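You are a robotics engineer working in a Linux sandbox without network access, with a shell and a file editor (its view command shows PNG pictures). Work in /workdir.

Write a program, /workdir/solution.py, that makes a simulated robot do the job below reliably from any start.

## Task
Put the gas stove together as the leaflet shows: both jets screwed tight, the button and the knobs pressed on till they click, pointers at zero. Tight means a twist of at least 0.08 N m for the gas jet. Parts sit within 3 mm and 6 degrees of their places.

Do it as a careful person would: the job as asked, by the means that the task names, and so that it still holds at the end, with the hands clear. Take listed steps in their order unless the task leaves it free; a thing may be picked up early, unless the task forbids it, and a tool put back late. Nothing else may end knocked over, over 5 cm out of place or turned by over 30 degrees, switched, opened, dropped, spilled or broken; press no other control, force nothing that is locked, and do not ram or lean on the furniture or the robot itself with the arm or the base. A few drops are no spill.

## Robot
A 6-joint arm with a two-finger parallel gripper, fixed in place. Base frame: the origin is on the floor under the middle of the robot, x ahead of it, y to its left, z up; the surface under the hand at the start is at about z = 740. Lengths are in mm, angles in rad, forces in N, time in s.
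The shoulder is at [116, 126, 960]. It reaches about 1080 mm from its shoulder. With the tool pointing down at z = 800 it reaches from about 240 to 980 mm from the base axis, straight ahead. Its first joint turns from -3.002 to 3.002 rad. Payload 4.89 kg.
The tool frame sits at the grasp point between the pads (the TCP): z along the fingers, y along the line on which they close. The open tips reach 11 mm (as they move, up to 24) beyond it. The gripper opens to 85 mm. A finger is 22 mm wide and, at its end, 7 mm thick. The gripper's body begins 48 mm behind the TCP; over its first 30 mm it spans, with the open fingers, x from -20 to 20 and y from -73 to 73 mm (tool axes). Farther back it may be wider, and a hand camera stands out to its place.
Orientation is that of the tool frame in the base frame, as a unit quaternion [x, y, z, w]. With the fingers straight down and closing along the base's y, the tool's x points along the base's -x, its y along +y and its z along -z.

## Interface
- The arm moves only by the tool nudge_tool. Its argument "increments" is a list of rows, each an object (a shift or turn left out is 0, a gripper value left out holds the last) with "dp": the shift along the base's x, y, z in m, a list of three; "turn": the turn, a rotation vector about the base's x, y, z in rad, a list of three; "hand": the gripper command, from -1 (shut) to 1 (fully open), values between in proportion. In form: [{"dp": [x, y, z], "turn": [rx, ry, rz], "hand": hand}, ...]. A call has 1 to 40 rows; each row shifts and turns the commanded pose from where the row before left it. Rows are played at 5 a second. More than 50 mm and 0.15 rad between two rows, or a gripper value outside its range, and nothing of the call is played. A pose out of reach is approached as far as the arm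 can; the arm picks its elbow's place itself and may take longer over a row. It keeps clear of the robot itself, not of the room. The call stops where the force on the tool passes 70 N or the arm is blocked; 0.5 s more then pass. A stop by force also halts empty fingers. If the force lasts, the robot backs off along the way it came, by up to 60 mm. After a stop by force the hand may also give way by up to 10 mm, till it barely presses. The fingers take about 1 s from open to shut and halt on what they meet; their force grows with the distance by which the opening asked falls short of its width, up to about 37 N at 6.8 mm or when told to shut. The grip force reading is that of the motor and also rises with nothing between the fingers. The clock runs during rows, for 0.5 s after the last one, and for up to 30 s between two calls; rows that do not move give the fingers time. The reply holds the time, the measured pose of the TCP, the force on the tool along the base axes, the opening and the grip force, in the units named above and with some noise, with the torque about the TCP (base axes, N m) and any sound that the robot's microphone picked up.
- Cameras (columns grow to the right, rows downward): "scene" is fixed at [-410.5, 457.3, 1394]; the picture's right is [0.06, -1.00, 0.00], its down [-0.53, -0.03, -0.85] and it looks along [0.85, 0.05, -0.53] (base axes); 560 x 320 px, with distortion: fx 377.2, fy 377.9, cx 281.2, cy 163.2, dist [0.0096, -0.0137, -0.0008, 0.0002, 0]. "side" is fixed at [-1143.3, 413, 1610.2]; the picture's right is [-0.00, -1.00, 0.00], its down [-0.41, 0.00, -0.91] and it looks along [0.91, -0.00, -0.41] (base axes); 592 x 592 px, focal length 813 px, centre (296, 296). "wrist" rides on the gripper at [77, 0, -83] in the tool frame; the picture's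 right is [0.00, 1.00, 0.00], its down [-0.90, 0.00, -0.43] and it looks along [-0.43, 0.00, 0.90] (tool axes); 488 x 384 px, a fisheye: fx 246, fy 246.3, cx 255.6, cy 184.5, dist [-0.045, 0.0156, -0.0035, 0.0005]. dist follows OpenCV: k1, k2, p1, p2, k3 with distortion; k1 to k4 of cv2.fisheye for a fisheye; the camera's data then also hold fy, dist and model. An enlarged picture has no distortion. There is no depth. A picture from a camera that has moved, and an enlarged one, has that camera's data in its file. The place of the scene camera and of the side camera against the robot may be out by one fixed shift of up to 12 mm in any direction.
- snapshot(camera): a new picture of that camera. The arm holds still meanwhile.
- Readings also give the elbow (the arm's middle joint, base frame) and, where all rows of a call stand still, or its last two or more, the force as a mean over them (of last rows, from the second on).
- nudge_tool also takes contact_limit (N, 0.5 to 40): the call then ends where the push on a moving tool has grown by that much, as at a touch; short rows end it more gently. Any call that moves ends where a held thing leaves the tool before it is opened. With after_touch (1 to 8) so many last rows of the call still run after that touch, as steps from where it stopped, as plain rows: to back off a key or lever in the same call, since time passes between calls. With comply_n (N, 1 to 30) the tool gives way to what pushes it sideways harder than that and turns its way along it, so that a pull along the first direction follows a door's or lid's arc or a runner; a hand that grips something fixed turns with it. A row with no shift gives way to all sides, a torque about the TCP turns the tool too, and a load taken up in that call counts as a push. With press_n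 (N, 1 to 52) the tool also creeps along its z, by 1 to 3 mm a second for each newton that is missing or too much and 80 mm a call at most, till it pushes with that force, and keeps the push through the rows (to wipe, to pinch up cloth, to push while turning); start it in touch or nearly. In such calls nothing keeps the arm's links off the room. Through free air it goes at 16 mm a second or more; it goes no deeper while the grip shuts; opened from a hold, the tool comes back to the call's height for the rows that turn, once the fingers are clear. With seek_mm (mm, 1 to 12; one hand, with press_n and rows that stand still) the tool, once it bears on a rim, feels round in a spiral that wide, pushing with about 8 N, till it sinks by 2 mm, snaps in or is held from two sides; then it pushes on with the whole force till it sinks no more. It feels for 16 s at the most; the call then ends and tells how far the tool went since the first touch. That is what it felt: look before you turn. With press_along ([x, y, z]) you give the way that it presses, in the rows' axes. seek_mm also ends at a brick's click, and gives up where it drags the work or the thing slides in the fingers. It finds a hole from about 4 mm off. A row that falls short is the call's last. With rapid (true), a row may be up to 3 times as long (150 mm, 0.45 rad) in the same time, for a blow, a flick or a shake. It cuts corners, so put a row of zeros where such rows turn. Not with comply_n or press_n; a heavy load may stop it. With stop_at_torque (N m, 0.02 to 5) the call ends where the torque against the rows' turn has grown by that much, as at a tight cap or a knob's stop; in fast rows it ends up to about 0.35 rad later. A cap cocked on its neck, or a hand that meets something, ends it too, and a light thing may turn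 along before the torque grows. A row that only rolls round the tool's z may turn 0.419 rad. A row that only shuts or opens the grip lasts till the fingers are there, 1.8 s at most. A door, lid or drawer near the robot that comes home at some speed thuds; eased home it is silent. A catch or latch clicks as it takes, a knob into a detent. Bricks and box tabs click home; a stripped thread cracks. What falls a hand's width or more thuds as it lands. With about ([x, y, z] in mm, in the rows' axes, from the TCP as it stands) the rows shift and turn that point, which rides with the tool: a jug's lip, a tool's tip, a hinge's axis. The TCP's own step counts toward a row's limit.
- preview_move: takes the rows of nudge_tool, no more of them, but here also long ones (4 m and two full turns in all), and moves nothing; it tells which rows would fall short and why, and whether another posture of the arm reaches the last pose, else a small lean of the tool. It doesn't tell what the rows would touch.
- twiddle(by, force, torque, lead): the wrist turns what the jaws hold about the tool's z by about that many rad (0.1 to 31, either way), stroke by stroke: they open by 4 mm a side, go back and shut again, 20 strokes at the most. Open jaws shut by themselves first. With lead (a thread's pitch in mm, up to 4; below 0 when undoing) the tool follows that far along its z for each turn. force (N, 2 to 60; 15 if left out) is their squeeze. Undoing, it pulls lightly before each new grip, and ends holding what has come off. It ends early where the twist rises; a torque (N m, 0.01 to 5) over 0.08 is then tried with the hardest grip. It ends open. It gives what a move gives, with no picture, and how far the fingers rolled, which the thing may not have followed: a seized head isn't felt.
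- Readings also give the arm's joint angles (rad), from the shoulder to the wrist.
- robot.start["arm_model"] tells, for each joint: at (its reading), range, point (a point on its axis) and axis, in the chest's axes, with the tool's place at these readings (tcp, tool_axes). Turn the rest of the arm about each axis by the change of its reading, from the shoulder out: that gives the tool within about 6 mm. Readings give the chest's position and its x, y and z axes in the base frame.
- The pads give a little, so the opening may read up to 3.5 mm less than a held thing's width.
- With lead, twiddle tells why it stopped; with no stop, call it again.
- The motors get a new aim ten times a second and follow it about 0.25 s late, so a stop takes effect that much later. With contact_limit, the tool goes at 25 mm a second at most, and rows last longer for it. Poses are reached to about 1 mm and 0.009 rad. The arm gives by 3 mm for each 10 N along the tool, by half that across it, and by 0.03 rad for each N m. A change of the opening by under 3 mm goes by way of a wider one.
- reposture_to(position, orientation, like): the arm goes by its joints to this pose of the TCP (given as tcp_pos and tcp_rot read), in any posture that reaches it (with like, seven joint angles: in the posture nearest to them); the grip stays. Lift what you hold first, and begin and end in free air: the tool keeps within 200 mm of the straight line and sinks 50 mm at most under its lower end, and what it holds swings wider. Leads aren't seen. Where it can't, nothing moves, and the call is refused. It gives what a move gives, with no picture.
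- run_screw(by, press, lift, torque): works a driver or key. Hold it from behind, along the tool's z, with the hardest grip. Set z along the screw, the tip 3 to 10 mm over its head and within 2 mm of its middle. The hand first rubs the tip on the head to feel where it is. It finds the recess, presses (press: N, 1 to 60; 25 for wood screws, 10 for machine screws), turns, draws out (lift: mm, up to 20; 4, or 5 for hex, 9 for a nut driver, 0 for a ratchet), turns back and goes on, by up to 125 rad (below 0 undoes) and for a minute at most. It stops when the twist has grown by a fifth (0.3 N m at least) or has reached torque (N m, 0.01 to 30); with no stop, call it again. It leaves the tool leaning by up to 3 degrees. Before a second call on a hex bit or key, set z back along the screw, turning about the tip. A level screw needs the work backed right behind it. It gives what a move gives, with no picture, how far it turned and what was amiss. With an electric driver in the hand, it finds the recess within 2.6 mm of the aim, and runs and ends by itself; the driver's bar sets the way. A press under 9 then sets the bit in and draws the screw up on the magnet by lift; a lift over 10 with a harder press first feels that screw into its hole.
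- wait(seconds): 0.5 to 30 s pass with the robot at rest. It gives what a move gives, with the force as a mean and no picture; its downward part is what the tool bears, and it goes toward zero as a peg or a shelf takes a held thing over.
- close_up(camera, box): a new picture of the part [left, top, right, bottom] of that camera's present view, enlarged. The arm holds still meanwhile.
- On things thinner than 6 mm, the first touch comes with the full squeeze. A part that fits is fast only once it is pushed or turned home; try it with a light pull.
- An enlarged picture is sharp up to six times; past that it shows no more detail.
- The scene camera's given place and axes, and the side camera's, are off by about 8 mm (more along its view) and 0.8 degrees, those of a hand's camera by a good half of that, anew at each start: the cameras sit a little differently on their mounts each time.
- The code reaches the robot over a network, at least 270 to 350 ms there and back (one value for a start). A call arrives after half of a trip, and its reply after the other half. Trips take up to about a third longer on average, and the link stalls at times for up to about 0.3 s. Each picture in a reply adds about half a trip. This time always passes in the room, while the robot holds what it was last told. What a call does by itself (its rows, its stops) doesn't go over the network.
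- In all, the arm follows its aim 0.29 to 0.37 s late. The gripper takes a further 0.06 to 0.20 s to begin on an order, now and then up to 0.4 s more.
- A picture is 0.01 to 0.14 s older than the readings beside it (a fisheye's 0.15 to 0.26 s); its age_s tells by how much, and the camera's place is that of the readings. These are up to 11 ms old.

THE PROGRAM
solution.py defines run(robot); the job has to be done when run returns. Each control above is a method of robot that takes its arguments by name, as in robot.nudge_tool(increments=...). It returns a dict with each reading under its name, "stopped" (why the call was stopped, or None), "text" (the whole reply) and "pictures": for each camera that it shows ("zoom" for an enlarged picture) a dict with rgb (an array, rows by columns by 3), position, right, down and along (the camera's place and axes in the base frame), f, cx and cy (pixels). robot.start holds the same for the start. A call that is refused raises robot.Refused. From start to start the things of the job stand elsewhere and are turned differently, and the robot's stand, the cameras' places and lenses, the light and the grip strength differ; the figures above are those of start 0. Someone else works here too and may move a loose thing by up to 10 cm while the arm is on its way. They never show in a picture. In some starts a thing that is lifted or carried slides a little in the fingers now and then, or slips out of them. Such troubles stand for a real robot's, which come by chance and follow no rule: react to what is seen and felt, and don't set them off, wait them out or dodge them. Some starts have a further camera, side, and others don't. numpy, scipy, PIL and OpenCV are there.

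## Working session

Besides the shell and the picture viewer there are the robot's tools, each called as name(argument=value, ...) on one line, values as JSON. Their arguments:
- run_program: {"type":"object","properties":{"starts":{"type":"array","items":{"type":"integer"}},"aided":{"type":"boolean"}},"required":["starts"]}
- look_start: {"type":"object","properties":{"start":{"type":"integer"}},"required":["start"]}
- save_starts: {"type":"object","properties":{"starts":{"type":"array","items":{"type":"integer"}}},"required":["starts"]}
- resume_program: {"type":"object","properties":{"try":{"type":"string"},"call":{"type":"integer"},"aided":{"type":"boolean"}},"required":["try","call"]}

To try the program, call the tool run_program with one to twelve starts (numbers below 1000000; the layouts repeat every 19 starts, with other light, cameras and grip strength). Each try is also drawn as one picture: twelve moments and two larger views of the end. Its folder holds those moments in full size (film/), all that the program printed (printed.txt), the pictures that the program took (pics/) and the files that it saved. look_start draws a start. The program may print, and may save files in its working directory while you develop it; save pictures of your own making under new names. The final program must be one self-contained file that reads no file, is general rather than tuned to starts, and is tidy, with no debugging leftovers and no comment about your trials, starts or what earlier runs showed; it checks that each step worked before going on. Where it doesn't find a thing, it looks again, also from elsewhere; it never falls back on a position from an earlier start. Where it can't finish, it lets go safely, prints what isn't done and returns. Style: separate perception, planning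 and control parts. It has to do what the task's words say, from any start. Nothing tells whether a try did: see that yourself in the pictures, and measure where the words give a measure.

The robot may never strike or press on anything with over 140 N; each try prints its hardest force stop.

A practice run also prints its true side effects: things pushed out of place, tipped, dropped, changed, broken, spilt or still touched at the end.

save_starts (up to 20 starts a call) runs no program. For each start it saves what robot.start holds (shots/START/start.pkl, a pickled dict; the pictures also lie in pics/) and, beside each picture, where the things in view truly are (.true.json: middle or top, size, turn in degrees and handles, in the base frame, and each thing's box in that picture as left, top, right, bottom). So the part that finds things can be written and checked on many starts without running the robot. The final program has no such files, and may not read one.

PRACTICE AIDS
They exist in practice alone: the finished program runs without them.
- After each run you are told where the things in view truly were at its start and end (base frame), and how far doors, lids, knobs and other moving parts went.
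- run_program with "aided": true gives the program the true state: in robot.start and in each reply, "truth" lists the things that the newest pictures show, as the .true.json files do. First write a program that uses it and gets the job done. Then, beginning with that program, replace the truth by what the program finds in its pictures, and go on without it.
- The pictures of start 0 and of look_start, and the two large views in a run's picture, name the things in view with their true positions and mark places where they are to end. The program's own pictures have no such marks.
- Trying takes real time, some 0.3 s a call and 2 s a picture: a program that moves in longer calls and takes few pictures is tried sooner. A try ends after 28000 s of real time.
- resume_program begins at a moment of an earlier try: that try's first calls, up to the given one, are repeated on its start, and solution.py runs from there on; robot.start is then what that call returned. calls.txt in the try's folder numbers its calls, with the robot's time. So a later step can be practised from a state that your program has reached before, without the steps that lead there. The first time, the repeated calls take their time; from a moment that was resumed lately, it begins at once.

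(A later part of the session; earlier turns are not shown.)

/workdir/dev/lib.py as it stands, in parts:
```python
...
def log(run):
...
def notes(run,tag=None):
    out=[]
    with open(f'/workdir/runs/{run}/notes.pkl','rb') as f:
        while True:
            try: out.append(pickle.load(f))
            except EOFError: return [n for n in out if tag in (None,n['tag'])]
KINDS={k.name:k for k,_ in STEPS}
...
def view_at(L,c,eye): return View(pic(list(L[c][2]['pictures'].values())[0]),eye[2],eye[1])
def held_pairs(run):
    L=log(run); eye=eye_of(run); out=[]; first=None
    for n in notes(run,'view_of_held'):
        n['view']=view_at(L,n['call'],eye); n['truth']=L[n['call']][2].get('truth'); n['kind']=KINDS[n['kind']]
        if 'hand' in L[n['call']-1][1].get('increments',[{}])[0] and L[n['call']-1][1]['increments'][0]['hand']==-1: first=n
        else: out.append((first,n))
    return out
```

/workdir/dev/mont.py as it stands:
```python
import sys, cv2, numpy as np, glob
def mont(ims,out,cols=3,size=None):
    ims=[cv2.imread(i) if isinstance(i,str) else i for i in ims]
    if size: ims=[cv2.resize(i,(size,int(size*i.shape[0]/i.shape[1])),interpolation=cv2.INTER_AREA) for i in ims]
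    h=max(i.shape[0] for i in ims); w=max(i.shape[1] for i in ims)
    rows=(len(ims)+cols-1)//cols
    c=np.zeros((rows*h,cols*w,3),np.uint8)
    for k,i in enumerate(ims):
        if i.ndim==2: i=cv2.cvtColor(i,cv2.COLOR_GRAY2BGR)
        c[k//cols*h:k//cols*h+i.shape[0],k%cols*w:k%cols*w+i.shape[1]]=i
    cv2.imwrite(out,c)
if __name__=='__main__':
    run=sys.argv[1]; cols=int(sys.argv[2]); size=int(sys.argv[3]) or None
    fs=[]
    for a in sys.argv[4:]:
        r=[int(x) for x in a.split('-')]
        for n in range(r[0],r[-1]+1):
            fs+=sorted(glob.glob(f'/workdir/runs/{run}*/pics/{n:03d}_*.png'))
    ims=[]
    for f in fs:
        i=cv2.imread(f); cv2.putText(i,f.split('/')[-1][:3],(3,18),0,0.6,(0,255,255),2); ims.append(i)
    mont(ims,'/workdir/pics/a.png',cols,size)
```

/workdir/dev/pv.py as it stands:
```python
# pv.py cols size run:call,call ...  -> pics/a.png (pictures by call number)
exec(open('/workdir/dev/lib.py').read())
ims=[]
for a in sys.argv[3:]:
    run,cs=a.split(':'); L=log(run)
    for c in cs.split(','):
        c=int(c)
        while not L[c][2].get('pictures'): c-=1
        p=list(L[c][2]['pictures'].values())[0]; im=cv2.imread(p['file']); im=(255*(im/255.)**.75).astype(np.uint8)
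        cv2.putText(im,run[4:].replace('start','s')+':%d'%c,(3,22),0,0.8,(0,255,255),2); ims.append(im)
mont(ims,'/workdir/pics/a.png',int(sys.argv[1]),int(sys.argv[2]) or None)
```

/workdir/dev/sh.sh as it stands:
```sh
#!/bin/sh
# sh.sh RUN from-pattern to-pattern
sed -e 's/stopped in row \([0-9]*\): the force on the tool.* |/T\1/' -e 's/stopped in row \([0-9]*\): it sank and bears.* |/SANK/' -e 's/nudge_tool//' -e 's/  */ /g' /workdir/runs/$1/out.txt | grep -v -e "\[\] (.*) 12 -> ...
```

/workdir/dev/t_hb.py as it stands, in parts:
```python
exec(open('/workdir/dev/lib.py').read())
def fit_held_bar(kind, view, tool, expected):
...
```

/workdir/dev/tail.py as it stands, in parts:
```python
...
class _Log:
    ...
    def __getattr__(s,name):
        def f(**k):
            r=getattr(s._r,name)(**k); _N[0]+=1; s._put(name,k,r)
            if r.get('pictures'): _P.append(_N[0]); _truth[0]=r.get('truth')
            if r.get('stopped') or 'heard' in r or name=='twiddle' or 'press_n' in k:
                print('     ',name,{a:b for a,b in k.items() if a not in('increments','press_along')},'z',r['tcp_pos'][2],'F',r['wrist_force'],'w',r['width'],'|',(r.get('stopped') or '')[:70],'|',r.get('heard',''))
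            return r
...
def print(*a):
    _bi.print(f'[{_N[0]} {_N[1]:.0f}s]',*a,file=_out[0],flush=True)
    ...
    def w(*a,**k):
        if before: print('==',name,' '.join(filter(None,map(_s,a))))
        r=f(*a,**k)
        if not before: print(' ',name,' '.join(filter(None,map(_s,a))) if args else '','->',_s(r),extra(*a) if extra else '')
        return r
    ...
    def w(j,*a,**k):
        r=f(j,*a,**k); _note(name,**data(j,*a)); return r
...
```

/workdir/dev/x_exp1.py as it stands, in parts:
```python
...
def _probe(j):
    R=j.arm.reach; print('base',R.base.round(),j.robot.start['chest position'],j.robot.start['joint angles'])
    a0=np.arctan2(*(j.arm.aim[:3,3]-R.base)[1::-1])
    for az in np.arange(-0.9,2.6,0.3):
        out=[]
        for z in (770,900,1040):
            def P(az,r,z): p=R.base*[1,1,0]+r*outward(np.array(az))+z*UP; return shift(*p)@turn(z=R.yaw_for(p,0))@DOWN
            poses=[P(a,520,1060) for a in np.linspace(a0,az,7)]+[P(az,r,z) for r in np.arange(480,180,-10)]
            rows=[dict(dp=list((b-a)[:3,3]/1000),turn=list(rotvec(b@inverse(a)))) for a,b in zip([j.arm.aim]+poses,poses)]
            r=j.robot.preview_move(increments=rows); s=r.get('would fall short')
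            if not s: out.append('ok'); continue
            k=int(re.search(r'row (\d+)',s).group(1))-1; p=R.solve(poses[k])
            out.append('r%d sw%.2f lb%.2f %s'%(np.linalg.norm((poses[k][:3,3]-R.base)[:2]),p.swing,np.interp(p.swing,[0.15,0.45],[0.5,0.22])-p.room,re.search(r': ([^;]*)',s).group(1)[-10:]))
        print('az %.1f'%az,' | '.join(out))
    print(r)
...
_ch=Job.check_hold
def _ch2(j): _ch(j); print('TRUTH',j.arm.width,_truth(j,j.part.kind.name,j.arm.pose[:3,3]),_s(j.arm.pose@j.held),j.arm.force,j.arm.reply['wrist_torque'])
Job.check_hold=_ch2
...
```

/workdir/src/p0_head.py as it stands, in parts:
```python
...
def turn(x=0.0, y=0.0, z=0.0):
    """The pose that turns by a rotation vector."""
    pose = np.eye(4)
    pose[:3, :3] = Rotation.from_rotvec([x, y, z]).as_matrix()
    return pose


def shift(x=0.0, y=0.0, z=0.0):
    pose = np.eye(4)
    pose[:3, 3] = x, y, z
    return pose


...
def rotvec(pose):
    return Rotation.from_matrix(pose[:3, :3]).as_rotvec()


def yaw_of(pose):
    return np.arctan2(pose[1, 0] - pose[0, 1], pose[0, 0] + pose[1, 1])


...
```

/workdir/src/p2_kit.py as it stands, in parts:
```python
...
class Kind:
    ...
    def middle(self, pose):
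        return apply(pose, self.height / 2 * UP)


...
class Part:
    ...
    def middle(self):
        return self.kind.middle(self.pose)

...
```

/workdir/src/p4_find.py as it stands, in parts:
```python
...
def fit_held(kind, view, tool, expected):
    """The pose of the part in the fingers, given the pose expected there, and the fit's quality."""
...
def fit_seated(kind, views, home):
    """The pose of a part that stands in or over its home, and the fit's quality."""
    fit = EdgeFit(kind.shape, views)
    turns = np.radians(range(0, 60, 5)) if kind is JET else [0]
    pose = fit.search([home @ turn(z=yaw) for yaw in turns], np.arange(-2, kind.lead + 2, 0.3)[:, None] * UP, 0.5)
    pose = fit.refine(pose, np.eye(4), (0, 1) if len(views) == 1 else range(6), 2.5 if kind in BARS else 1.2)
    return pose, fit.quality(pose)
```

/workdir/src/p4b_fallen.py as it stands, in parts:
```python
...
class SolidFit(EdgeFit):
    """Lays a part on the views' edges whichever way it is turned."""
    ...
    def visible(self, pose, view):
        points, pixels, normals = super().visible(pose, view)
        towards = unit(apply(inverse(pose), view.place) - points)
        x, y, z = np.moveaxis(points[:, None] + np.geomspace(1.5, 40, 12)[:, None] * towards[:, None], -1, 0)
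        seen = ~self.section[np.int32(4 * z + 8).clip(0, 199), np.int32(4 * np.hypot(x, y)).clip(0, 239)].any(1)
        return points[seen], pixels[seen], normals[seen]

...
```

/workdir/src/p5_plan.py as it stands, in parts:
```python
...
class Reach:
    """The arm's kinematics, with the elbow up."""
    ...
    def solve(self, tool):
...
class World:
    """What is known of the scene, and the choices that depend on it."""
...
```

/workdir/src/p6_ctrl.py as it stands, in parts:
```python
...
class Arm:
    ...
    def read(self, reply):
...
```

run_program(starts=[0,11], aided=true)

```text
start 0: the program ran to its end; ended at 2776 s after 806 calls; force stops 0; side effects: none; picture: runs/019_start0/film.png
truly, at the start (base frame, mm): gas stove body middle [527.0, 476.0, 775.0], turned -47.0 degrees; drip dish middle [389.0, 709.0, 749.0], turned -42.0 degrees; mixer tube middle [286.0, 556.0, 760.0], turned 157.0 degrees; large flame crown middle [146.0, 642.0, 752.0], turned 115.0 degrees; large burner cap middle [362.0, 356.0, 747.0], turned -82.0 degrees; lower pan bar middle [286.0, 800.0, 793.0], turned 50.0 degrees; upper pan bar middle [255.0, 825.0, 793.0], turned 50.0 degrees; drip dish middle [788.0, 374.0, 749.0], turned -46.0 degrees; mixer tube middle [459.0, 230.0, 760.0], turned 89.0 degrees; small flame crown middle [844.0, 115.0, 752.0], turned -178.0 degrees; small burner cap middle [633.0, 134.0, 747.0], turned -33.0 degrees; lower pan bar middle [837.0, 279.0, 793.0], turned 42.0 degrees; upper pan bar middle [864.0, 249.0, 793.0], turned 42.0 degrees; gas jet middle [288.0, 455.0, 748.0], turned 13.0 degrees; stove knob middle [307.0, 634.0, 753.0], turned -53.0 degrees; gas jet middle [378.0, 252.0, 748.0], turned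 139.0 degrees
truly, at the end (base frame, mm): gas stove body middle [527.0, 476.0, 775.0], turned -47.0 degrees; drip dish middle [476.0, 551.0, 795.0], turned -146.0 degrees; mixer tube middle [475.0, 551.0, 811.0], turned -101.0 degrees; large flame crown middle [474.0, 552.0, 835.0], turned 67.0 degrees; large burner cap middle [474.0, 551.0, 848.0], turned 91.0 degrees; lower pan bar middle [475.0, 555.0, 833.0], turned 178.0 degrees; upper pan bar middle [255.0, 825.0, 793.0], turned 50.0 degrees; drip dish middle [788.0, 374.0, 749.0], turned -46.0 degrees; mixer tube middle [459.0, 230.0, 760.0], turned 89.0 degrees; small flame crown middle [844.0, 115.0, 752.0], turned -178.0 degrees; small burner cap middle [633.0, 134.0, 747.0], turned -33.0 degrees; lower pan bar middle [837.0, 279.0, 793.0], turned 42.0 degrees; upper pan bar middle [863.0, 248.0, 793.0], turned 42.0 degrees; gas jet middle [475.0, 551.0, 811.0], turned 90.0 degrees; stove knob middle [307.0, 634.0, 753.0], turned -53.0 degrees; gas jet middle [378.0, 252.0, 748.0], turned 139.0 degrees

start 11: the program ran to its end; ended at 2133 s after 685 calls; force stops 0; side effects: stove high bar0 is still touched; picture: runs/019_start11/film.png
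truly, at the start (base frame, mm): gas stove body middle [641.0, 66.0, 775.0], turned -89.0 degrees; drip dish middle [715.0, 334.0, 749.0], turned -86.0 degrees; mixer tube middle [409.0, 270.0, 760.0], turned -58.0 degrees; large flame crown middle [304.0, 188.0, 752.0], turned 150.0 degrees; large burner cap middle [542.0, 374.0, 747.0], turned -143.0 degrees; lower pan bar middle [621.0, 465.0, 793.0], turned 3.0 degrees; upper pan bar middle [619.0, 505.0, 793.0], turned 3.0 degrees; drip dish middle [710.0, -194.0, 749.0], turned -89.0 degrees; mixer tube middle [459.0, -62.0, 760.0], turned -83.0 degrees; small flame crown middle [421.0, 195.0, 752.0], turned -122.0 degrees; small burner cap middle [297.0, -318.0, 747.0], turned -143.0 degrees; lower pan bar middle [649.0, -309.0, 793.0], turned 5.0 degrees; upper pan bar middle [652.0, -349.0, 793.0], turned 5.0 degrees; gas jet middle [420.0, 134.0, 748.0], turned 102.0 degrees; stove knob middle [619.0, 350.0, 753.0], turned -78.0 degrees; gas jet middle [415.0, -174.0, 748.0], turned -22.0 degrees
truly, at the end (base frame, mm): gas stove body middle [641.0, 66.0, 775.0], turned -89.0 degrees; drip dish middle [652.0, 155.0, 795.0], turned -21.0 degrees; mixer tube middle [652.0, 156.0, 811.0], turned 20.0 degrees; large flame crown middle [652.0, 156.0, 835.0], turned -15.0 degrees; large burner cap middle [653.0, 155.0, 848.0], turned -101.0 degrees; lower pan bar middle [650.0, 153.0, 833.0], turned 136.0 degrees; upper pan bar middle [664.0, 150.0, 994.0], turned 45.0 degrees; drip dish middle [710.0, -194.0, 749.0], turned -89.0 degrees; mixer tube middle [459.0, -62.0, 760.0], turned -83.0 degrees; small flame crown middle [421.0, 195.0, 752.0], turned -122.0 degrees; small burner cap middle [297.0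, -318.0, 747.0], turned -143.0 degrees; lower pan bar middle [649.0, -309.0, 793.0], turned 5.0 degrees; upper pan bar middle [652.0, -349.0, 793.0], turned 5.0 degrees; gas jet middle [652.0, 156.0, 811.0], turned 50.0 degrees; stove knob middle [619.0, 349.0, 753.0], turned -78.0 degrees; gas jet middle [415.0, -174.0, 748.0], turned -22.0 degrees
```

```bash
cd /workdir; cat > dev/sh2.sh <<'E'
#!/bin/sh
# sh2.sh RUN from to width: short log
dev/sh.sh $1 "$2" "$3" 400 | grep -v -e "contact_limit" -e press_n -e twiddle -e fit_standing -e "== overview" -e "insert" -e "been dropped" -e "== set_down" | sed -e 's/ [0-9]*s\]/]/' -e 's/fit_held \([a-z ]*\) (.*) (\(.*\)) ->/held (\2) ->/' -e 's/fit_seated.*->/seated/' -e 's/\(== mount [a-z ]*\).*/\1/' -e 's/pan //;s/flame //;s/burner //' -e 's/  */ /g'| cut -c1-${4:-150}
E
chmod +x dev/sh2.sh; dev/sh2.sh 019_start0 . "" 130
```

```text
[20] == mount drip dish 
[27] take -> None w 7.5 tool (329.2 708.4 801.7 y91.2 t24.5)
[27] DROP row 11 of 15
[48] odd_spots -> [[0.04 401,676] [0.03 149,739] [0.03 825,504] [0.02 694,353] [0.76 480,549] [0.26 407,543] [0.24 530,494] [0.23 
[54] fallen drip dish near [481, 549, 825] -> [478, 548, 799] t5 q0.92 TRUE d[0, 0, 0] t5 16s
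[54] == mount drip dish 
[60] fallen drip dish near [478, 549, 825] -> [478, 548, 799] t5 q0.92 TRUE d[0, 0, 0] t5 16s
[68] take -> None w 7.6 tool (530.2 577.9 861.4 y119.7 t24.2)
[71] held (-1.8 41.9 54.0 y60.1 t24.1) -> [(-3.5 41.5 54.3 y61.1 t23.4) 0.67] 
[74] seat -> True over 0.1
[78] seated [(475.3 550.9 786.1 y-46.8 t0.0) 0.92] 
[78] is_home -> True 
[78] == mount gas jet 
[85] take -> None w 17.4 tool (288.8 455.3 796.9 y58.2 t0.1)
[85] DROP row 4 of 26
[86] {} z 867.6 F [0.5, 0.9, -0.3] w 30.9 | | thud
[108] odd_spots -> [[1.13 292,453] [0.06 607,555] [0.01 863,543] [0.01 810,493] [0.00 326,527] [0.00 346,505] [0.00 367,483] [0.00
[114] fallen gas jet near [292, 453, 748] -> [292, 454, 748] t1 q0.72 TRUE d[0, 0, 0] t0 18s
[114] == mount gas jet 
[121] fallen gas jet near [292, 454, 748] -> [292, 454, 748] t1 q0.72 TRUE d[0, 0, 0] t0 21s
[131] take -> None w 17.1 tool (291.7 452.8 806.3 y126.3 t0.1)
[134] held (-0.3 0.0 27.3 y75.0 t0.1) -> [(-1.2 -0.0 27.3 y75.0 t0.1) 0.77] 
[148] seated [(475.2 550.8 803.1 y-1.8 t0.0) 0.84] 
[148] is_home -> True 
[148] == mount mixer tube 
[155] take -> None w 28.8 tool (285.5 555.7 813.6 y15.1 t0.4)
[155] DROP row 5 of 14
[156] {} z 892.1 F [-0.4, 0.4, -0.7] w 43.6 | | thud
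[177] odd_spots -> [[1.36 318,558] [0.46 306,590] [0.42 409,672] [0.30 342,534] [0.31 529,520] [0.18 377,528] [0.15 544,551] [0.14
[184] fallen mixer tube near [322, 555, 770] -> [311, 555, 760] t0 q0.73 TRUE d[0, -1, 0] t0 11s
[184] == mount mixer tube 
[191] fallen mixer tube near [315, 552, 768] -> [311, 556, 760] t0 q0.73 TRUE d[0, 0, 0] t0 10s
[200] take -> None w 28.4 tool (309.7 554.7 822.6 y-38.8 t0.1)
[203] held (-1.6 0.0 43.6 y75.0 t0.1) -> [(-1.7 0.1 43.6 y75.0 t0.1) 0.72] 
[208] seat -> True over 0.2
[213] seated [(475.6 550.5 791.4 y-46.8 t0.0) 0.84] 
[213] is_home -> True 
[213] == mount large crown 
[221] the fingers did not shut on the large crown
[222] == mount large crown 
[226] the large crown is not where it was seen
[253] fallen large crown near [131, 552, 757] -> [128, 555, 752] t0 q0.78 TRUE d[0, 0, 0] t0 13s
[263] take -> None w 56.0 tool (128.2 556.7 812.1 y6.3 t0.1)
[263] DROP row 15 of 17
[285] odd_spots -> [[0.01 613,557] [0.00 882,555] [0.00 822,501] [0.00 1108,212] [0.00 515,603] [0.00 556,579] [0.00 580,533] [0.0
[292] fallen large crown near [475, 552, 823] -> [476, 550, 835] t0 q0.84 TRUE d[0, -1, 0] t0 15s
[292] == mount large crown 
[301] fallen large crown near [476, 551, 828] -> [476, 550, 835] t0 q0.85 TRUE d[0, -1, 0] t0 12s
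[311] take -> None w 57.3 tool (476.0 550.9 893.2 y122.4 t0.3)
[314] held (0.3 0.0 31.1 y-135.0 t0.0) -> [(-0.6 -0.1 31.1 y-135.0 t0.0) 0.78] 
[317] seat -> True over 0.3
[321] seated [(474.6 551.5 822.8 y-46.8 t0.0) 0.87] 
[321] is_home -> True 
[321] == mount large cap 
[328] take -> None w 57.6 tool (362.2 356.5 795.8 y29.7 t0.0)
[328] DROP row 8 of 15
[329] {} z 901.9 F [0.5, 0.2, -0.1] w 72.0 | | thud
[354] odd_spots -> [[0.99 378,423] [0.34 357,467] [0.30 419,399] [0.10 330,426] [0.10 529,520] [0.02 497,485] [0.02 547,565] [0.01
[362] fallen large cap near [382, 427, 770] -> [377, 427, 746] t0 q0.76 TRUE d[0, 0, -1] t0 11s
[362] == mount large cap 
[371] fallen large cap near [381, 430, 770] -> [377, 427, 746] t1 q0.76 TRUE d[0, 0, -1] t0 11s
[382] take -> None w 57.4 tool (372.5 420.5 804.4 y-119.3 t18.2)
[385] held (-1.1 -0.0 26.3 y-15.0 t18.2) -> [(-1.2 -0.2 26.3 y-15.0 t18.2) 0.88] 
[388] seat -> True over 0.2
[392] seated [(474.7 551.1 839.0 y-46.8 t0.0) 0.94] 
[392] is_home -> True 
[392] == mount lower bar 
[399] take -> None w 6.1 tool (286.0 798.7 878.8 y50.1 t0.2)
[399] DROP row 12 of 16
[424] odd_spots -> [[0.08 308,796] [0.04 225,748] [0.04 364,874] [0.04 308,700] [0.84 468,477] [0.50 562,459] [0.44 372,477] [0.35
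[432] fallen lower bar near [468, 477, 824] -> [460, 486, 788] t89 q0.80 TRUE d[0, 0, -1] t90 63s
[432] == mount lower bar 
[441] fallen lower bar near [461, 486, 824] -> [460, 486, 788] t89 q0.80 TRUE d[0, 0, -1] t90 59s
[450] take -> None w 11.8 tool (529.7 466.1 853.0 y-94.3 t25.8)
[455] held (45.2 -70.7 49.9 y-90.0 t63.7) -> [(46.6 -69.8 51.9 y-89.9 t65.0) 0.72] 
[460] seat -> True over 0.3
[472] seated [(474.5 548.9 788.7 y-1.8 t1.2) 0.57] 
[472] is_home -> False 
[472] the lower bar does not sit in its place
[473] == mount lower bar 
[480] fallen lower bar near [476, 552, 825] -> [475, 549, 833] t2 q0.61 TRUE d[0, 0, -1] t2 62s
[486] take -> None w 6.1 tool (475.8 545.4 929.6 y178.2 t2.3)
[489] held (0.6 0.0 103.5 y180.0 t0.1) -> [(-8.0 0.0 109.1 y180.0 t5.6) 0.54] 
[494] seat -> False over 8.1
[497] held (-8.0 0.0 109.1 y180.0 t5.6) -> [(-7.2 0.0 108.1 y180.0 t5.1) 0.53] 
[499] seat -> True over -3.5
[508] seated [(474.9 550.0 798.7 y-1.8 t0.2) 0.40] 
[508] is_home -> False 
[508] the lower bar does not sit in its place
[509] == mount lower bar 
[515] fallen lower bar near [476, 552, 825] -> [475, 555, 833] t5 q0.64 TRUE d[0, 0, 0] t5 59s
[522] take -> None w 6.1 tool (514.3 563.3 929.1 y-1.8 t5.2)
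[525] held (39.3 0.0 104.9 y0.0 t0.1) -> [(31.1 0.0 107.1 y0.0 t5.4) 0.54] 
[530] seat -> False over 14.9
[533] held (31.1 0.0 107.1 y0.0 t5.4) -> [(25.7 0.0 107.8 y0.0 t8.8) 0.59] 
[539] seat -> False over 19.1
[539] the lower bar does not go home
[544] == mount lower bar 
[550] fallen lower bar near [474, 555, 825] -> [471, 599, 801] t90 q0.72 TRUE d[0, 0, 0] t90 59s
[556] take -> None w 11.9 tool (402.8 624.8 855.5 y86.7 t34.6)
[559] held (49.7 -70.7 51.2 y-90.0 t56.2) -> [(49.2 -70.8 52.3 y-89.5 t56.2) 0.77] 
[563] seat -> False over 12.3
[566] held (49.2 -70.8 52.3 y-89.5 t56.2) -> [(49.5 -70.8 52.6 y-89.3 t56.2) 0.78] 
[571] seat -> False over 5.2
[571] the lower bar does not go home
[576] == mount lower bar 
[582] fallen lower bar near [472, 602, 821] -> [471, 600, 800] t90 q0.71 TRUE d[0, -1, -1] t90 54s
[590] take -> None w 12.2 tool (401.8 627.0 855.8 y-92.9 t34.5)
[593] the stove is not where it was
[600] == mount lower bar 
[606] fallen lower bar near [472, 603, 821] -> [472, 601, 800] t90 q0.74 TRUE d[1, 0, -1] t90 63s
[613] take -> None w 11.9 tool (401.7 626.6 856.0 y86.7 t34.6)
[616] held (49.1 -70.7 52.4 y-90.0 t55.3) -> [(48.8 -70.8 53.1 y-89.5 t55.6) 0.77] 
[621] seat -> False over 12.6
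[624] held (48.8 -70.8 53.1 y-89.5 t55.6) -> [(49.0 -70.9 53.6 y-89.4 t55.6) 0.77] 
[629] seat -> False over 12.0
[629] the lower bar does not go home
[635] == mount lower bar 
[642] fallen lower bar near [473, 603, 821] -> [472, 601, 800] t90 q0.73 TRUE d[0, -1, -1] t90 61s
[651] take -> None w 12.1 tool (402.8 627.1 855.7 y-93.1 t34.0)
[654] the stove is not where it was
[661] == mount lower bar 
[667] fallen lower bar near [473, 603, 821] -> [473, 601, 800] t90 q0.75 TRUE d[1, -1, -1] t90 59s
[673] take -> None w 12.2 tool (403.5 626.6 854.7 y86.8 t34.4)
[676] held (49.1 -70.7 52.1 y-90.0 t55.8) -> [(49.0 -70.8 53.0 y-89.5 t55.9) 0.77] 
[681] seat -> False over 12.1
[684] held (49.0 -70.8 53.0 y-89.5 t55.9) -> [(49.0 -70.6 53.2 y-89.5 t55.8) 0.77] 
[689] seat -> False over 11.8
[689] the lower bar does not go home
[695] == mount lower bar 
[701] fallen lower bar near [473, 603, 821] -> [471, 603, 793] t93 q0.71 TRUE d[0, 0, -1] t94 60s
[709] take -> None w 12.1 tool (541.0 619.4 853.9 y-94.2 t26.0)
[713] the stove is not where it was
[720] == mount lower bar 
[726] fallen lower bar near [471, 604, 821] -> [472, 603, 793] t93 q0.70 TRUE d[1, 0, -1] t94 53s
[733] take -> None w 11.9 tool (541.5 620.3 853.9 y-94.5 t26.2)
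[736] the stove is not where it was
[743] == mount lower bar 
[751] fallen lower bar near [473, 606, 821] -> [472, 604, 793] t93 q0.75 TRUE d[0, -1, -1] t94 60s
[758] take -> None w 12.1 tool (542.3 604.8 852.5 y85.0 t35.0)
[761] held (35.2 70.7 41.2 y-90.0 t58.7) -> [(35.4 70.7 40.7 y-90.6 t59.4) 0.56] 
[765] seat -> True over 0.9
[767] a move ended early: out of reach
[768] == mount lower bar 
[775] take -> None w 6.0 tool (837.5 278.2 879.9 y-138.1 t0.1)
[778] held (-0.4 0.0 104.7 y180.0 t0.1) -> [(-0.4 0.0 105.2 y180.0 t0.1) 0.65] 
[785] seat -> False over 12.1
[788] held (-0.4 0.0 105.2 y180.0 t0.1) -> [(-0.4 0.0 104.7 y180.0 t0.1) 0.59] 
[795] seat -> False over 12.3
[795] the lower bar does not go home
[806] not done: lower bar, upper pan bar, button, knob, drip dish, gas jet, mixer tube, small crown, small cap, lower pan bar, upp
```

```bash
cd /workdir; dev/sh2.sh 019_start11 . "" 120 | grep -v -e "== mount" -e "odd_spots" -e "seated" -e "is_home -> True" -e "thud" | sed -e 's/near \[[^]]*\] //' -e 's/take -> None/take/'
```

```text
[29] take w 7.4 tool (670.6 376.9 799.9 y46.4 t24.3)
[29] DROP row 6 of 15
[60] fallen drip dish -> [694, 306, 749] t0 q0.88 TRUE d[0, 0, 0] t0 16s
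[69] fallen drip dish -> [694, 306, 749] t0 q0.92 TRUE d[0, 0, 0] t0 16s
[79] take w 7.2 tool (722.2 357.3 812.3 y-28.8 t24.3)
[83] held (-3.9 -41.5 54.3 y-151.0 t24.5) -> [(-2.7 -40.5 54.7 y-150.9 t24.9) 0.66] 
[86] seat -> True over 0.3
[98] take w 17.6 tool (419.2 134.6 794.7 y-62.9 t0.3)
[98] DROP row 24 of 36
[126] fallen gas jet -> [583, 150, 794] t1 q0.72 TRUE d[0, 0, 0] t0 19s
[133] fallen gas jet -> [583, 151, 794] t1 q0.71 TRUE d[0, 1, 0] t0 20s
[144] take w 17.3 tool (583.6 151.3 853.5 y-8.0 t0.3)
[147] held (-0.4 0.0 26.4 y135.0 t0.0) -> [(-0.9 0.3 26.4 y135.0 t0.0) 0.76] 
[169] take w 29.9 tool (408.1 269.9 813.9 y29.9 t0.1)
[169] DROP row 11 of 15
[204] fallen mixer tube -> [620, 172, 812] t58 q0.71 TRUE d[0, 0, 0] t58 11s
[213] fallen mixer tube -> [620, 172, 812] t58 q0.67 TRUE d[0, 0, 0] t58 11s
[222] take w 30.0 tool (617.6 172.1 870.5 y-23.7 t26.1)
[232] fallen mixer tube -> [435, -356, 760] t1 q0.78 TRUE d[0, 0, 0] t0 11s
[240] take w 30.3 tool (434.2 -357.6 825.2 y-105.4 t0.2)
[244] held (1.1 0.0 43.9 y-150.0 t0.1) -> [(0.6 0.3 43.9 y-150.0 t0.1) 0.77] 
[250] seat -> True over 0.3
[262] take w 55.9 tool (303.2 188.5 801.9 y14.8 t0.0)
[262] DROP row 5 of 17
[287] a move ended early: out of reach
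[321] fallen large crown -> [242, 188, 752] t180 q0.86 TRUE d[0, 0, 0] t180 13s
[328] take w 57.5 tool (234.7 193.6 800.1 y143.0 t60.3)
[338] fallen large crown -> [379, 388, 750] t11 q0.52 TRUE d[4, 2, -2] t0 11s
[346] take w 58.0 tool (370.0 383.7 809.2 y58.0 t10.0)
[356] fallen large crown -> [390, 403, 752] t0 q0.85 TRUE d[0, 0, 0] t0 11s
[365] take w 56.5 tool (391.0 401.4 811.4 y-33.1 t0.3)
[369] held (1.3 0.0 33.8 y15.0 t0.2) -> [(1.1 0.3 33.8 y15.0 t0.2) 0.78] 
[373] seat -> True over 0.1
[386] take w 57.8 tool (542.3 373.8 796.0 y45.2 t0.2)
[386] DROP row 4 of 16
[417] fallen large cap -> [544, 369, 746] t1 q0.86 TRUE d[0, 1, -1] t0 11s
[426] fallen large cap -> [544, 369, 747] t1 q0.86 TRUE d[0, 1, 0] t0 10s
[435] take w 56.3 tool (543.9 367.6 805.5 y-43.8 t0.3)
[439] held (0.6 0.0 26.5 y150.0 t0.3) -> [(1.0 0.3 26.5 y150.0 t0.3) 0.79] 
[442] seat -> True over 0.2
[455] take w 6.2 tool (620.1 464.8 881.5 y3.4 t0.1)
[455] DROP row 15 of 20
[484] fallen lower bar -> [631, 154, 833] t3 q0.72 TRUE d[0, 0, -1] t3 63s
[490] fallen lower bar -> [631, 154, 833] t3 q0.73 TRUE d[0, 0, -1] t3 61s
[499] take w 5.9 tool (661.8 129.7 931.6 y133.0 t2.3)
[503] held (-38.3 0.0 105.6 y0.0 t0.0) -> [(-38.0 0.0 105.8 y0.0 t0.2) 0.63] 
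[508] seat -> True over -0.4
[525] take w 5.9 tool (577.2 503.9 880.5 y3.2 t0.3)
[525] DROP row 0 of 23
[556] fallen upper bar -> [606, 541, 771] t150 q0.54 TRUE d[-14, 34, -23] t2 60s
[564] fallen upper bar -> [672, 540, 764] t148 q0.48 TRUE d[52, 33, -30] t2 59s
[564] the upper bar is not where it was seen
[597] fallen upper bar -> [620, 507, 784] t2 q0.57 TRUE d[0, 0, -10] t2 61s
[606] take w 6.1 tool (568.5 506.8 878.6 y-175.9 t27.5)
[610] held (-2.6 0.0 115.2 y-0.0 t27.9) -> [(-2.6 0.0 120.7 y-0.0 t27.9) 0.07] 
[611] fit_lean (652.3 156.1 785.8 y136.3 t0.0) -> [-8,-8 0.40] 
[619] seat -> False over 36.5
[623] held (-2.6 0.0 120.7 y-0.0 t27.9) -> [(-2.6 0.0 120.7 y-0.0 t27.9) 0.02] 
[624] fit_lean (652.3 156.1 785.8 y136.3 t0.0) -> [-5,-5 0.44] 
[629] seat -> False over 28.9
[629] the upper bar does not go home
[660] fallen upper bar -> [807, 388, 767] t121 q0.67 TRUE d[-1, 0, 1] t120 61s
[668] fallen upper bar -> [808, 388, 766] t121 q0.68 TRUE d[0, 0, 0] t120 60s
[675] take w 12.0 tool (769.5 326.1 824.0 y-36.9 t26.0)
[676] a move ended early: out of reach
[677] a move ended early: out of reach
[678] a move ended early: out of reach
[679] a move ended early: out of reach
[680] a move ended early: out of reach
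[681] a move ended early: out of reach
[682] a move ended early: out of reach
[683] a move ended early: out of reach
[684] a move ended early: out of reach
[685] a move ended early: out of reach
[685] not done: upper bar, button, knob, drip dish, gas jet, mixer tube, small crown, small cap, lower pan bar, upper pa
```

```bash
cd /workdir; python3 dev/pv.py 4 400 019_start0:455,489,525,559,566,593,616,761
```

```text
(no output)
```

View /workdir/pics/a.png

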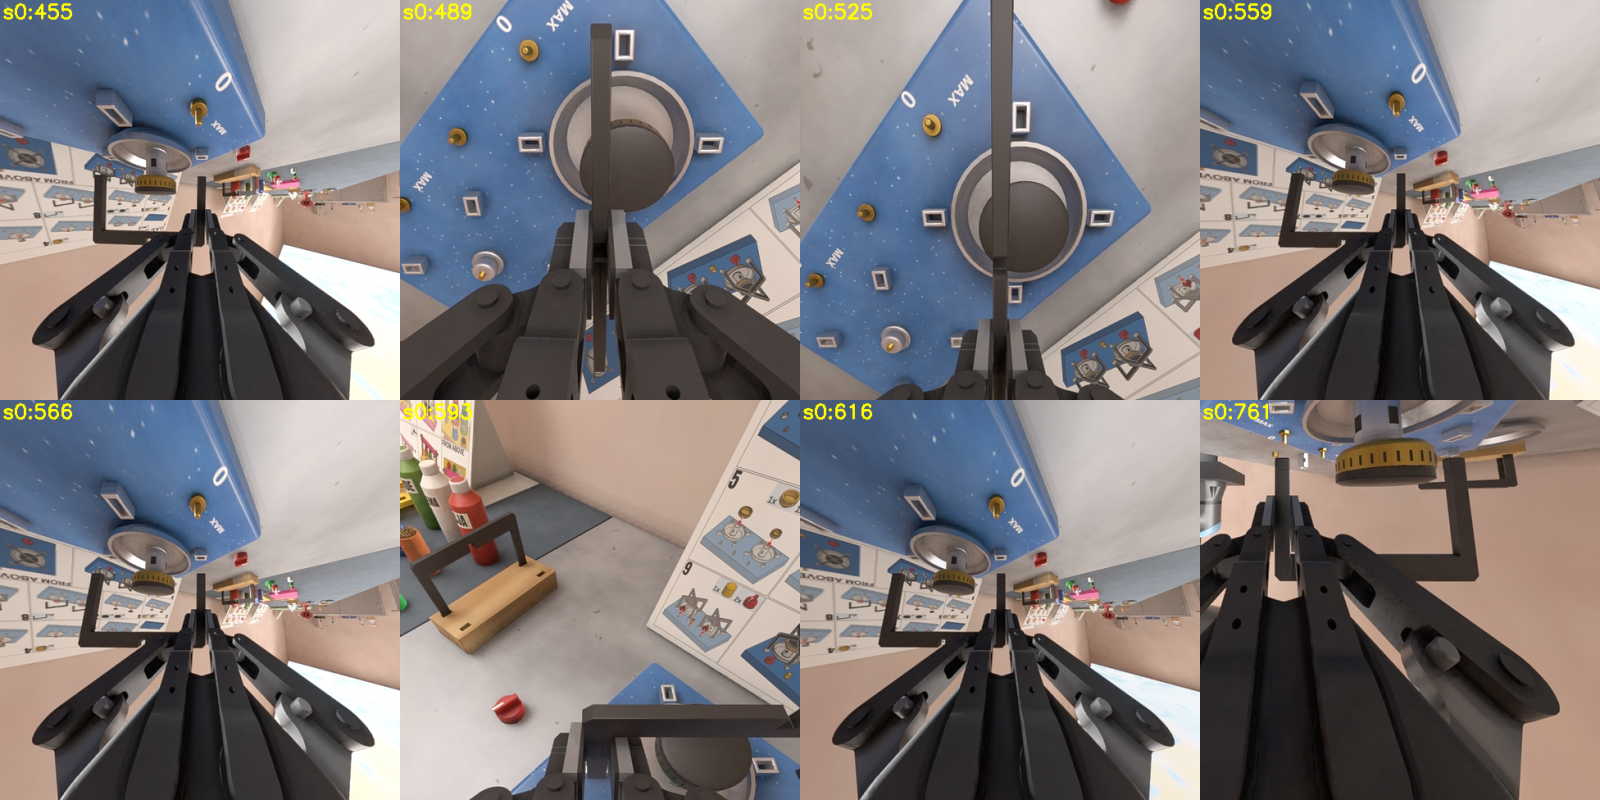

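```bash
cd /workdir; python3 - <<'E'
exec(open('dev/lib.py').read())
run='019_start0'; L=log(run); eye=notes(run,'fallen')[0]['world']['eye']
for n in notes(run,'view_of_held'):
    if 'bar' not in n['kind']: continue
    kind=KINDS[n['kind']]; c=n['call']; v=view_at(L,c,eye)
    h,q=fit_held(kind,v,n['tool'],n['held']); p=n['tool']@h; m=kind.middle(p)
    t=min([t for t in L[c][2]['truth'] if n['kind'] in t['name']],key=lambda t:np.linalg.norm(t['centre']-m))
    print(c,'f %.0f'%v.focal[0],'d',(p[:3,:3].T@(m-t['centre'])).round(1),'yaw %.1f'%np.degrees(yaw_of(p)),t['yaw'],'tilt',np.degrees(rotvec(turn(z=-yaw_of(p))@p)[:2]).round(1),t['tilt'],t['foot_top_z'])
for c in list(range(456,462))+list(range(560,572)):
    nm,k,r=L[c]
    if 'tcp_pos' in r: print(c,{a:b for a,b in k.items() if a not in('increments','press_along')},r['tcp_pos'],r['wrist_force'],r['wrist_torque'],r['width'],(r.get('stopped')or'')[:50])
print(L[767][2]['text'][:700]); print(L[766][2]['joint angles'])
L=log('019_start11')
for c in (287,675,676,677): print(c,L[c][2]['text'][:420].replace('\n',' | '),L[c][2]['joint angles'])
E
```

```text
455 f 114 d [-0.8 -0.7 -0.4] yaw 178.8 179.0 tilt [ 1.4 -1.5] 2 [828.0, 927.0]
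489 f 352 d [-2.4 -0.2 -6.8] yaw 178.4 -2.0 tilt [-0.   5.8] 0 [833.0, 928.0]
497 f 352 d [-0.4  0.2 -6.1] yaw 178.2 -2.0 tilt [ 0.1 -0.5] 2 [836.0, 938.0]
525 f 308 d [ 2.8  0.4 -3.4] yaw -1.8 -2.0 tilt [-0.1 -5.2] 0 [833.0, 929.0]
533 f 314 d [ 5.9 -0.1 -5.5] yaw -1.8 -2.0 tilt [-0.2 -3.3] 5 [828.0, 937.0]
559 f 114 d [-0.5 -1.2 -0.5] yaw 177.5 -2.0 tilt [ 0.1 -0.1] 0 [833.0, 928.0]
566 f 114 d [-0.8 -0.8  0.1] yaw 178.0 -1.0 tilt [0.1 0.1] 0 [832.0, 927.0]
616 f 114 d [-0.  -1.3 -0.2] yaw 177.5 -2.0 tilt [ 0.5 -0.1] 0 [834.0, 929.0]
624 f 114 d [-0.  -1.1 -0.2] yaw 178.0 -1.0 tilt [ 0.6 -0.3] 0 [831.0, 926.0]
676 f 114 d [-0.7 -0.9 -0.6] yaw 177.8 -2.0 tilt [ 0.3 -0. ] 0 [833.0, 928.0]
684 f 114 d [-0.5 -1.1 -0.3] yaw 178.3 -1.0 tilt [ 0.4 -0.2] 0 [832.0, 927.0]
761 f 182 d [-0.3 -1.1  0.3] yaw -1.5 178.0 tilt [0.8 0.4] 1 [831.0, 927.0]
778 f 352 d [ 0.3  0.1 -0.4] yaw 178.1 178.0 tilt [ 0.2 -0.3] 0 [831.0, 927.0]
788 f 353 d [ 0.3 -0.5 -0. ] yaw 178.2 178.0 tilt [ 0.1 -0.2] 1 [831.0, 927.0]
456 {} [403.4, 526.9, 868.6] [0.5, -0.1, -2.5] [-0.08, 0.16, -0.01] 11.8 
457 {} [402.1, 526.9, 869.1] [0.9, -0.7, -2.0] [-0.02, 0.14, -0.02] 11.8 
458 {'contact_limit': 3} [402.4, 527.1, 859.7] [0.6, -0.1, -2.5] [-0.05, 0.15, -0.03] 11.8 stopped in row 10: the force on the tool changed b
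459 {'press_n': 4, 'comply_n': 1} [402.8, 527.4, 852.0] [0.1, 0.0, -1.7] [-0.07, 0.14, -0.01] 11.8 
460 {'press_n': 8, 'comply_n': 1} [402.7, 526.8, 848.0] [0.5, 0.6, 5.8] [0.11, 0.07, -0.03] 11.8 
461 {} [402.8, 526.6, 848.0] [0.3, 0.1, 2.8] [0.04, 0.1, -0.02] 11.8 
560 {} [403.3, 536.5, 876.6] [0.7, -0.5, -1.8] [-0.03, 0.18, 0.0] 11.9 
561 {'contact_limit': 3} [403.9, 536.0, 867.4] [0.0, 0.6, 0.6] [0.02, 0.15, -0.02] 11.9 stopped in row 9: the force on the tool changed by
562 {'press_n': 4, 'comply_n': 1} [403.9, 535.8, 867.4] [0.1, -0.4, 3.5] [0.03, 0.19, 0.01] 11.9 
563 {'press_n': 8, 'comply_n': 1} [403.9, 535.7, 867.4] [-0.3, 0.2, 5.7] [0.09, 0.16, 0.03] 11.9 
564 {} [403.2, 521.5, 901.5] [-0.1, -0.9, -1.7] [-0.02, 0.13, -0.04] 11.9 
567 {} [402.6, 537.6, 877.1] [0.4, 0.4, -2.1] [-0.03, 0.13, -0.01] 11.9 
568 {} [403.5, 536.9, 876.7] [-0.9, -0.1, -1.4] [0.01, 0.13, -0.01] 11.9 
569 {'contact_limit': 3} [404.5, 536.9, 866.9] [0.9, 1.2, -0.7] [0.16, 0.13, -0.03] 11.9 stopped in row 9: the force on the tool changed by
570 {'press_n': 4, 'comply_n': 1} [404.5, 537.1, 866.5] [1.5, 2.2, 2.3] [0.22, 0.15, -0.02] 11.9 
571 {'press_n': 8, 'comply_n': 1} [404.4, 537.7, 860.7] [0.0, 0.0, -1.6] [-0.03, 0.18, -0.01] 11.9 
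time: 2675.1
tcp_pos: [404.9, 596.5, 852.7]
tcp_rot: [0.628, 0.601, -0.354, 0.345]
wrist_force: [0.5, -0.7, -1.2]
wrist_torque: [-0.03, 0.01, 0.01]
width: 24.4
finger_force: 0.1
joint angles: [1.005, 1.44, 0.0, 0.019, 0.492, 2.023, 2.859]
elbow: [280.8, 361.9, 1016.3]
out of reach, approached as far as the arm can: row 6 (row 6: joint 3 at its end (1 is at the shoulder); short by 5.0 mm and 0.0 rad)
joints allow a turn about the tool's z of: [0.175, -5.76]
chest position: [-0.2, 0.1, 959.8]
chest axes: [[1.0, 0.0, 0.0], [0.0, 1.0, 0.0], [0.0, 0.0, 1.0]]
[0.988, 1.23, 0.0, 0.496, 0.756, 2.037, 2.85]
287 time: 878.6 | tcp_pos: [234.2, 307.2, 1008.6] | tcp_rot: [-0.527, 0.812, -0.217, 0.121] | wrist_force: [-0.4, -0.4, -0.4] | wrist_torque: [-0.01, 0.0, 0.0] | width: 85.0 | finger_force: 0.1 | joint angles: [1.005, -0.281, 0.0, 2.25, 2.012, 2.072, -0.157] | elbow: [-5.7, -94.7, 1370.2] | out of reach, approached as far as the arm can: row 24 (row 24: the arm would meet the robot's body; short by 25.0 mm and 0.0 rad) | joints allow a turn [1.005, -0.281, 0.0, 2.25, 2.012, 2.072, -0.157]
675 time: 2113.8 | tcp_pos: [769.5, 326.1, 824.0] | tcp_rot: [0.308, 0.924, 0.071, -0.213] | wrist_force: [-0.1, 0.1, -3.9] | wrist_torque: [-0.25, 0.15, 0.03] | width: 12.0 | finger_force: 36.9 | joint angles: [0.159, 0.995, 0.0, 0.88, 1.55, 1.251, 0.749] | elbow: [409.7, 63.4, 1193.4] | joints allow a turn about the tool's z of: [2.269, -3.665] | chest position: [-0.1, -0.1, 959.9] | chest axes: [[1.0, 0.0, -0.0001], [0.0, 1.0, 0.0], [0.000 [0.159, 0.995, 0.0, 0.88, 1.55, 1.251, 0.749]
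676 time: 2121.3 | tcp_pos: [602.6, 108.9, 979.8] | tcp_rot: [0.253, 0.635, -0.273, 0.676] | wrist_force: [-0.5, -0.3, -2.0] | wrist_torque: [-0.05, 0.1, 0.0] | width: 12.0 | finger_force: 36.3 | joint angles: [0.347, 0.866, 0.0, 1.937, 4.519, 2.676, -0.133] | elbow: [361.5, 115.7, 1234.5] | out of reach, approached as far as the arm can: row 24 (row 24: the arm would meet the robot's body; short by 4.0 mm and 0.035 rad) | joints allow a tu [0.347, 0.866, 0.0, 1.937, 4.519, 2.676, -0.133]
677 time: 2122.7 | tcp_pos: [603.4, 109.6, 981.1] | tcp_rot: [0.253, 0.635, -0.273, 0.677] | wrist_force: [0.3, 0.9, -3.1] | wrist_torque: [-0.09, 0.15, 0.0] | width: 12.0 | finger_force: 37.0 | joint angles: [0.347, 0.866, 0.0, 1.932, 4.517, 2.677, -0.136] | elbow: [361.5, 115.7, 1234.5] | out of reach, approached as far as the arm can: row 2 (row 2: the arm would meet the robot's body; short by 10.0 mm and 0.0 rad) | joints allow a turn a [0.347, 0.866, 0.0, 1.932, 4.517, 2.677, -0.136]
```

```bash
cd /workdir; cat >> dev/lib.py <<'E'
def world_from(n,run):
    L=log(run); w=n['world']; W=World(Reach(L[0][2]),w['table'],w['stove'],w['leaflet'],w['rims'],w['racks'],[Part(KINDS[k],p,True,s) for k,p,s in w['loose']],[(KINDS[k],p) for k,p in w['seated']])
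    return W,[view_at(L,c,w['eye']) for c in n['calls']]
def paint(kind,views,pose):
    f=SolidFit(kind,views); ims=[]
    for v in views:
        im=(255*(v.rgb/255)**.7).astype(np.uint8)[...,::-1].copy()
        for p in f.visible(pose,v)[1]: cv2.circle(im,tuple(int(round(x*16)) for x in p),20,(0,255,0),-1,cv2.LINE_AA,4)
        ims.append(im)
    return ims
E
python3 - <<'E'
exec(open('dev/lib.py').read())
run='019_start11'; ims=[]
for n in notes(run,'fallen'):
    if n['call'] in (556,597,338):
        W,views=world_from(n,run); kind=KINDS[n['kind']]; ims+=paint(kind,views,n['pose']); print([v.focal[0] for v in views], n['spot'], n['guess'][:3,3])
mont(ims,'pics/a.png',3,488)
L=log('019_start0'); R=Reach(L[0][2])
for c in (765,766,767):
    r=L[c][2]; p=shift(*r['tcp_pos']); p[:3,:3]=Rotation.from_quat(r['tcp_rot']).as_matrix(); print(r['joint angles'],R.solve(p)[:4])
print(L[767][1])
E
```

```text
[np.float64(755.3), np.float64(749.6), np.float64(752.1)] [407.10982787 407.41385335 757.37977363] [396.85558245 401.41435345 765.5490884 ]
[np.float64(392.8), np.float64(393.6), np.float64(395.1)] [620.28803386 506.93405999 800.19652679] [619.64760668 506.69807993 818.73077815]
[np.float64(393.6), np.float64(399.5), np.float64(394.7)] [622.23584232 505.18754474 800.22317916] [621.6976017  504.73858984 745.80830129]
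[0.988, 1.23, 0.0, 0.496, 0.756, 2.037, 2.85] (np.float64(24.846740270644204), np.float64(1.4248321105244626), np.float64(0.9875361223353644), np.float64(2.8511243949291503))
[0.988, 1.23, 0.0, 0.496, 0.756, 2.037, 2.85] (np.float64(24.846740270644204), np.float64(1.4248321105244626), np.float64(0.9875361223353644), np.float64(2.8511243949291503))
[1.005, 1.44, 0.0, 0.019, 0.492, 2.023, 2.859] (np.float64(-0.03811567426998863), np.float64(1.4826415688141608), np.float64(1.0046450430256204), np.float64(2.8587956668337187))
{'increments': [{'dp': [np.float64(6.835316043066086e-05), np.float64(0.0018871267808673337), np.float64(0.001104190476499639)], 'turn': [np.float64(-1.8693154344737036e-16), np.float64(-4.378363741974364e-18), np.float64(-6.395332645905266e-18)]}, {'dp': [np.float64(0.0002050594812919826), np.float64(0.005661380342601774), np.float64(0.003312571429499144)], 'turn': [np.float64(-2.649430262404271e-19), np.float64(2.593805744395197e-18), np.float64(6.700535296966435e-18)]}, {'dp': [np.float64(0.00027341264172258664), np.float64(0.007548507123469221), np.float64(0.004416761905998783)], 'turn': [np.float64(-2.649430262404271e-19), np.float64(2.593805744395197e-18), np.float64(6.700535296966435e-18)]}, {'dp': [np.float64(0.00027341264172258664), np.float64(0.007548507123469108), np.float64(0.004416761905998783)], 'turn': [np.float64(-2.649430262404271e-19), np.float64(2.593805744395197e-18), np.float64(6.700535296966435e-18)]}, {'dp': [np.float64(0.0002050594812919826), np.float64(0.005661380342601774), np.float64(0.003312571429499144)], 'turn': [np.float64(-2.649430262404271e-19), np.float64(2.593805744395197e-18), np.float64(6.700535296966435e-18)]}, {'dp': [np.float64(6.835316043066086e-05), np.float64(0.0018871267808673337), np.float64(0.001104190476499639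)], 'turn': [np.float64(-2.649430262404271e-19), np.float64(2.593805744395197e-18), np.float64(6.700535296966435e-18)]}, {'dp': [np.float64(0.0), np.float64(0.0), np.float64(0.0)], 'turn': [np.float64(2.3482026579035584e-16), np.float64(4.246049933036431e-18), np.float64(1.819662948556032e-17)]}]}
```

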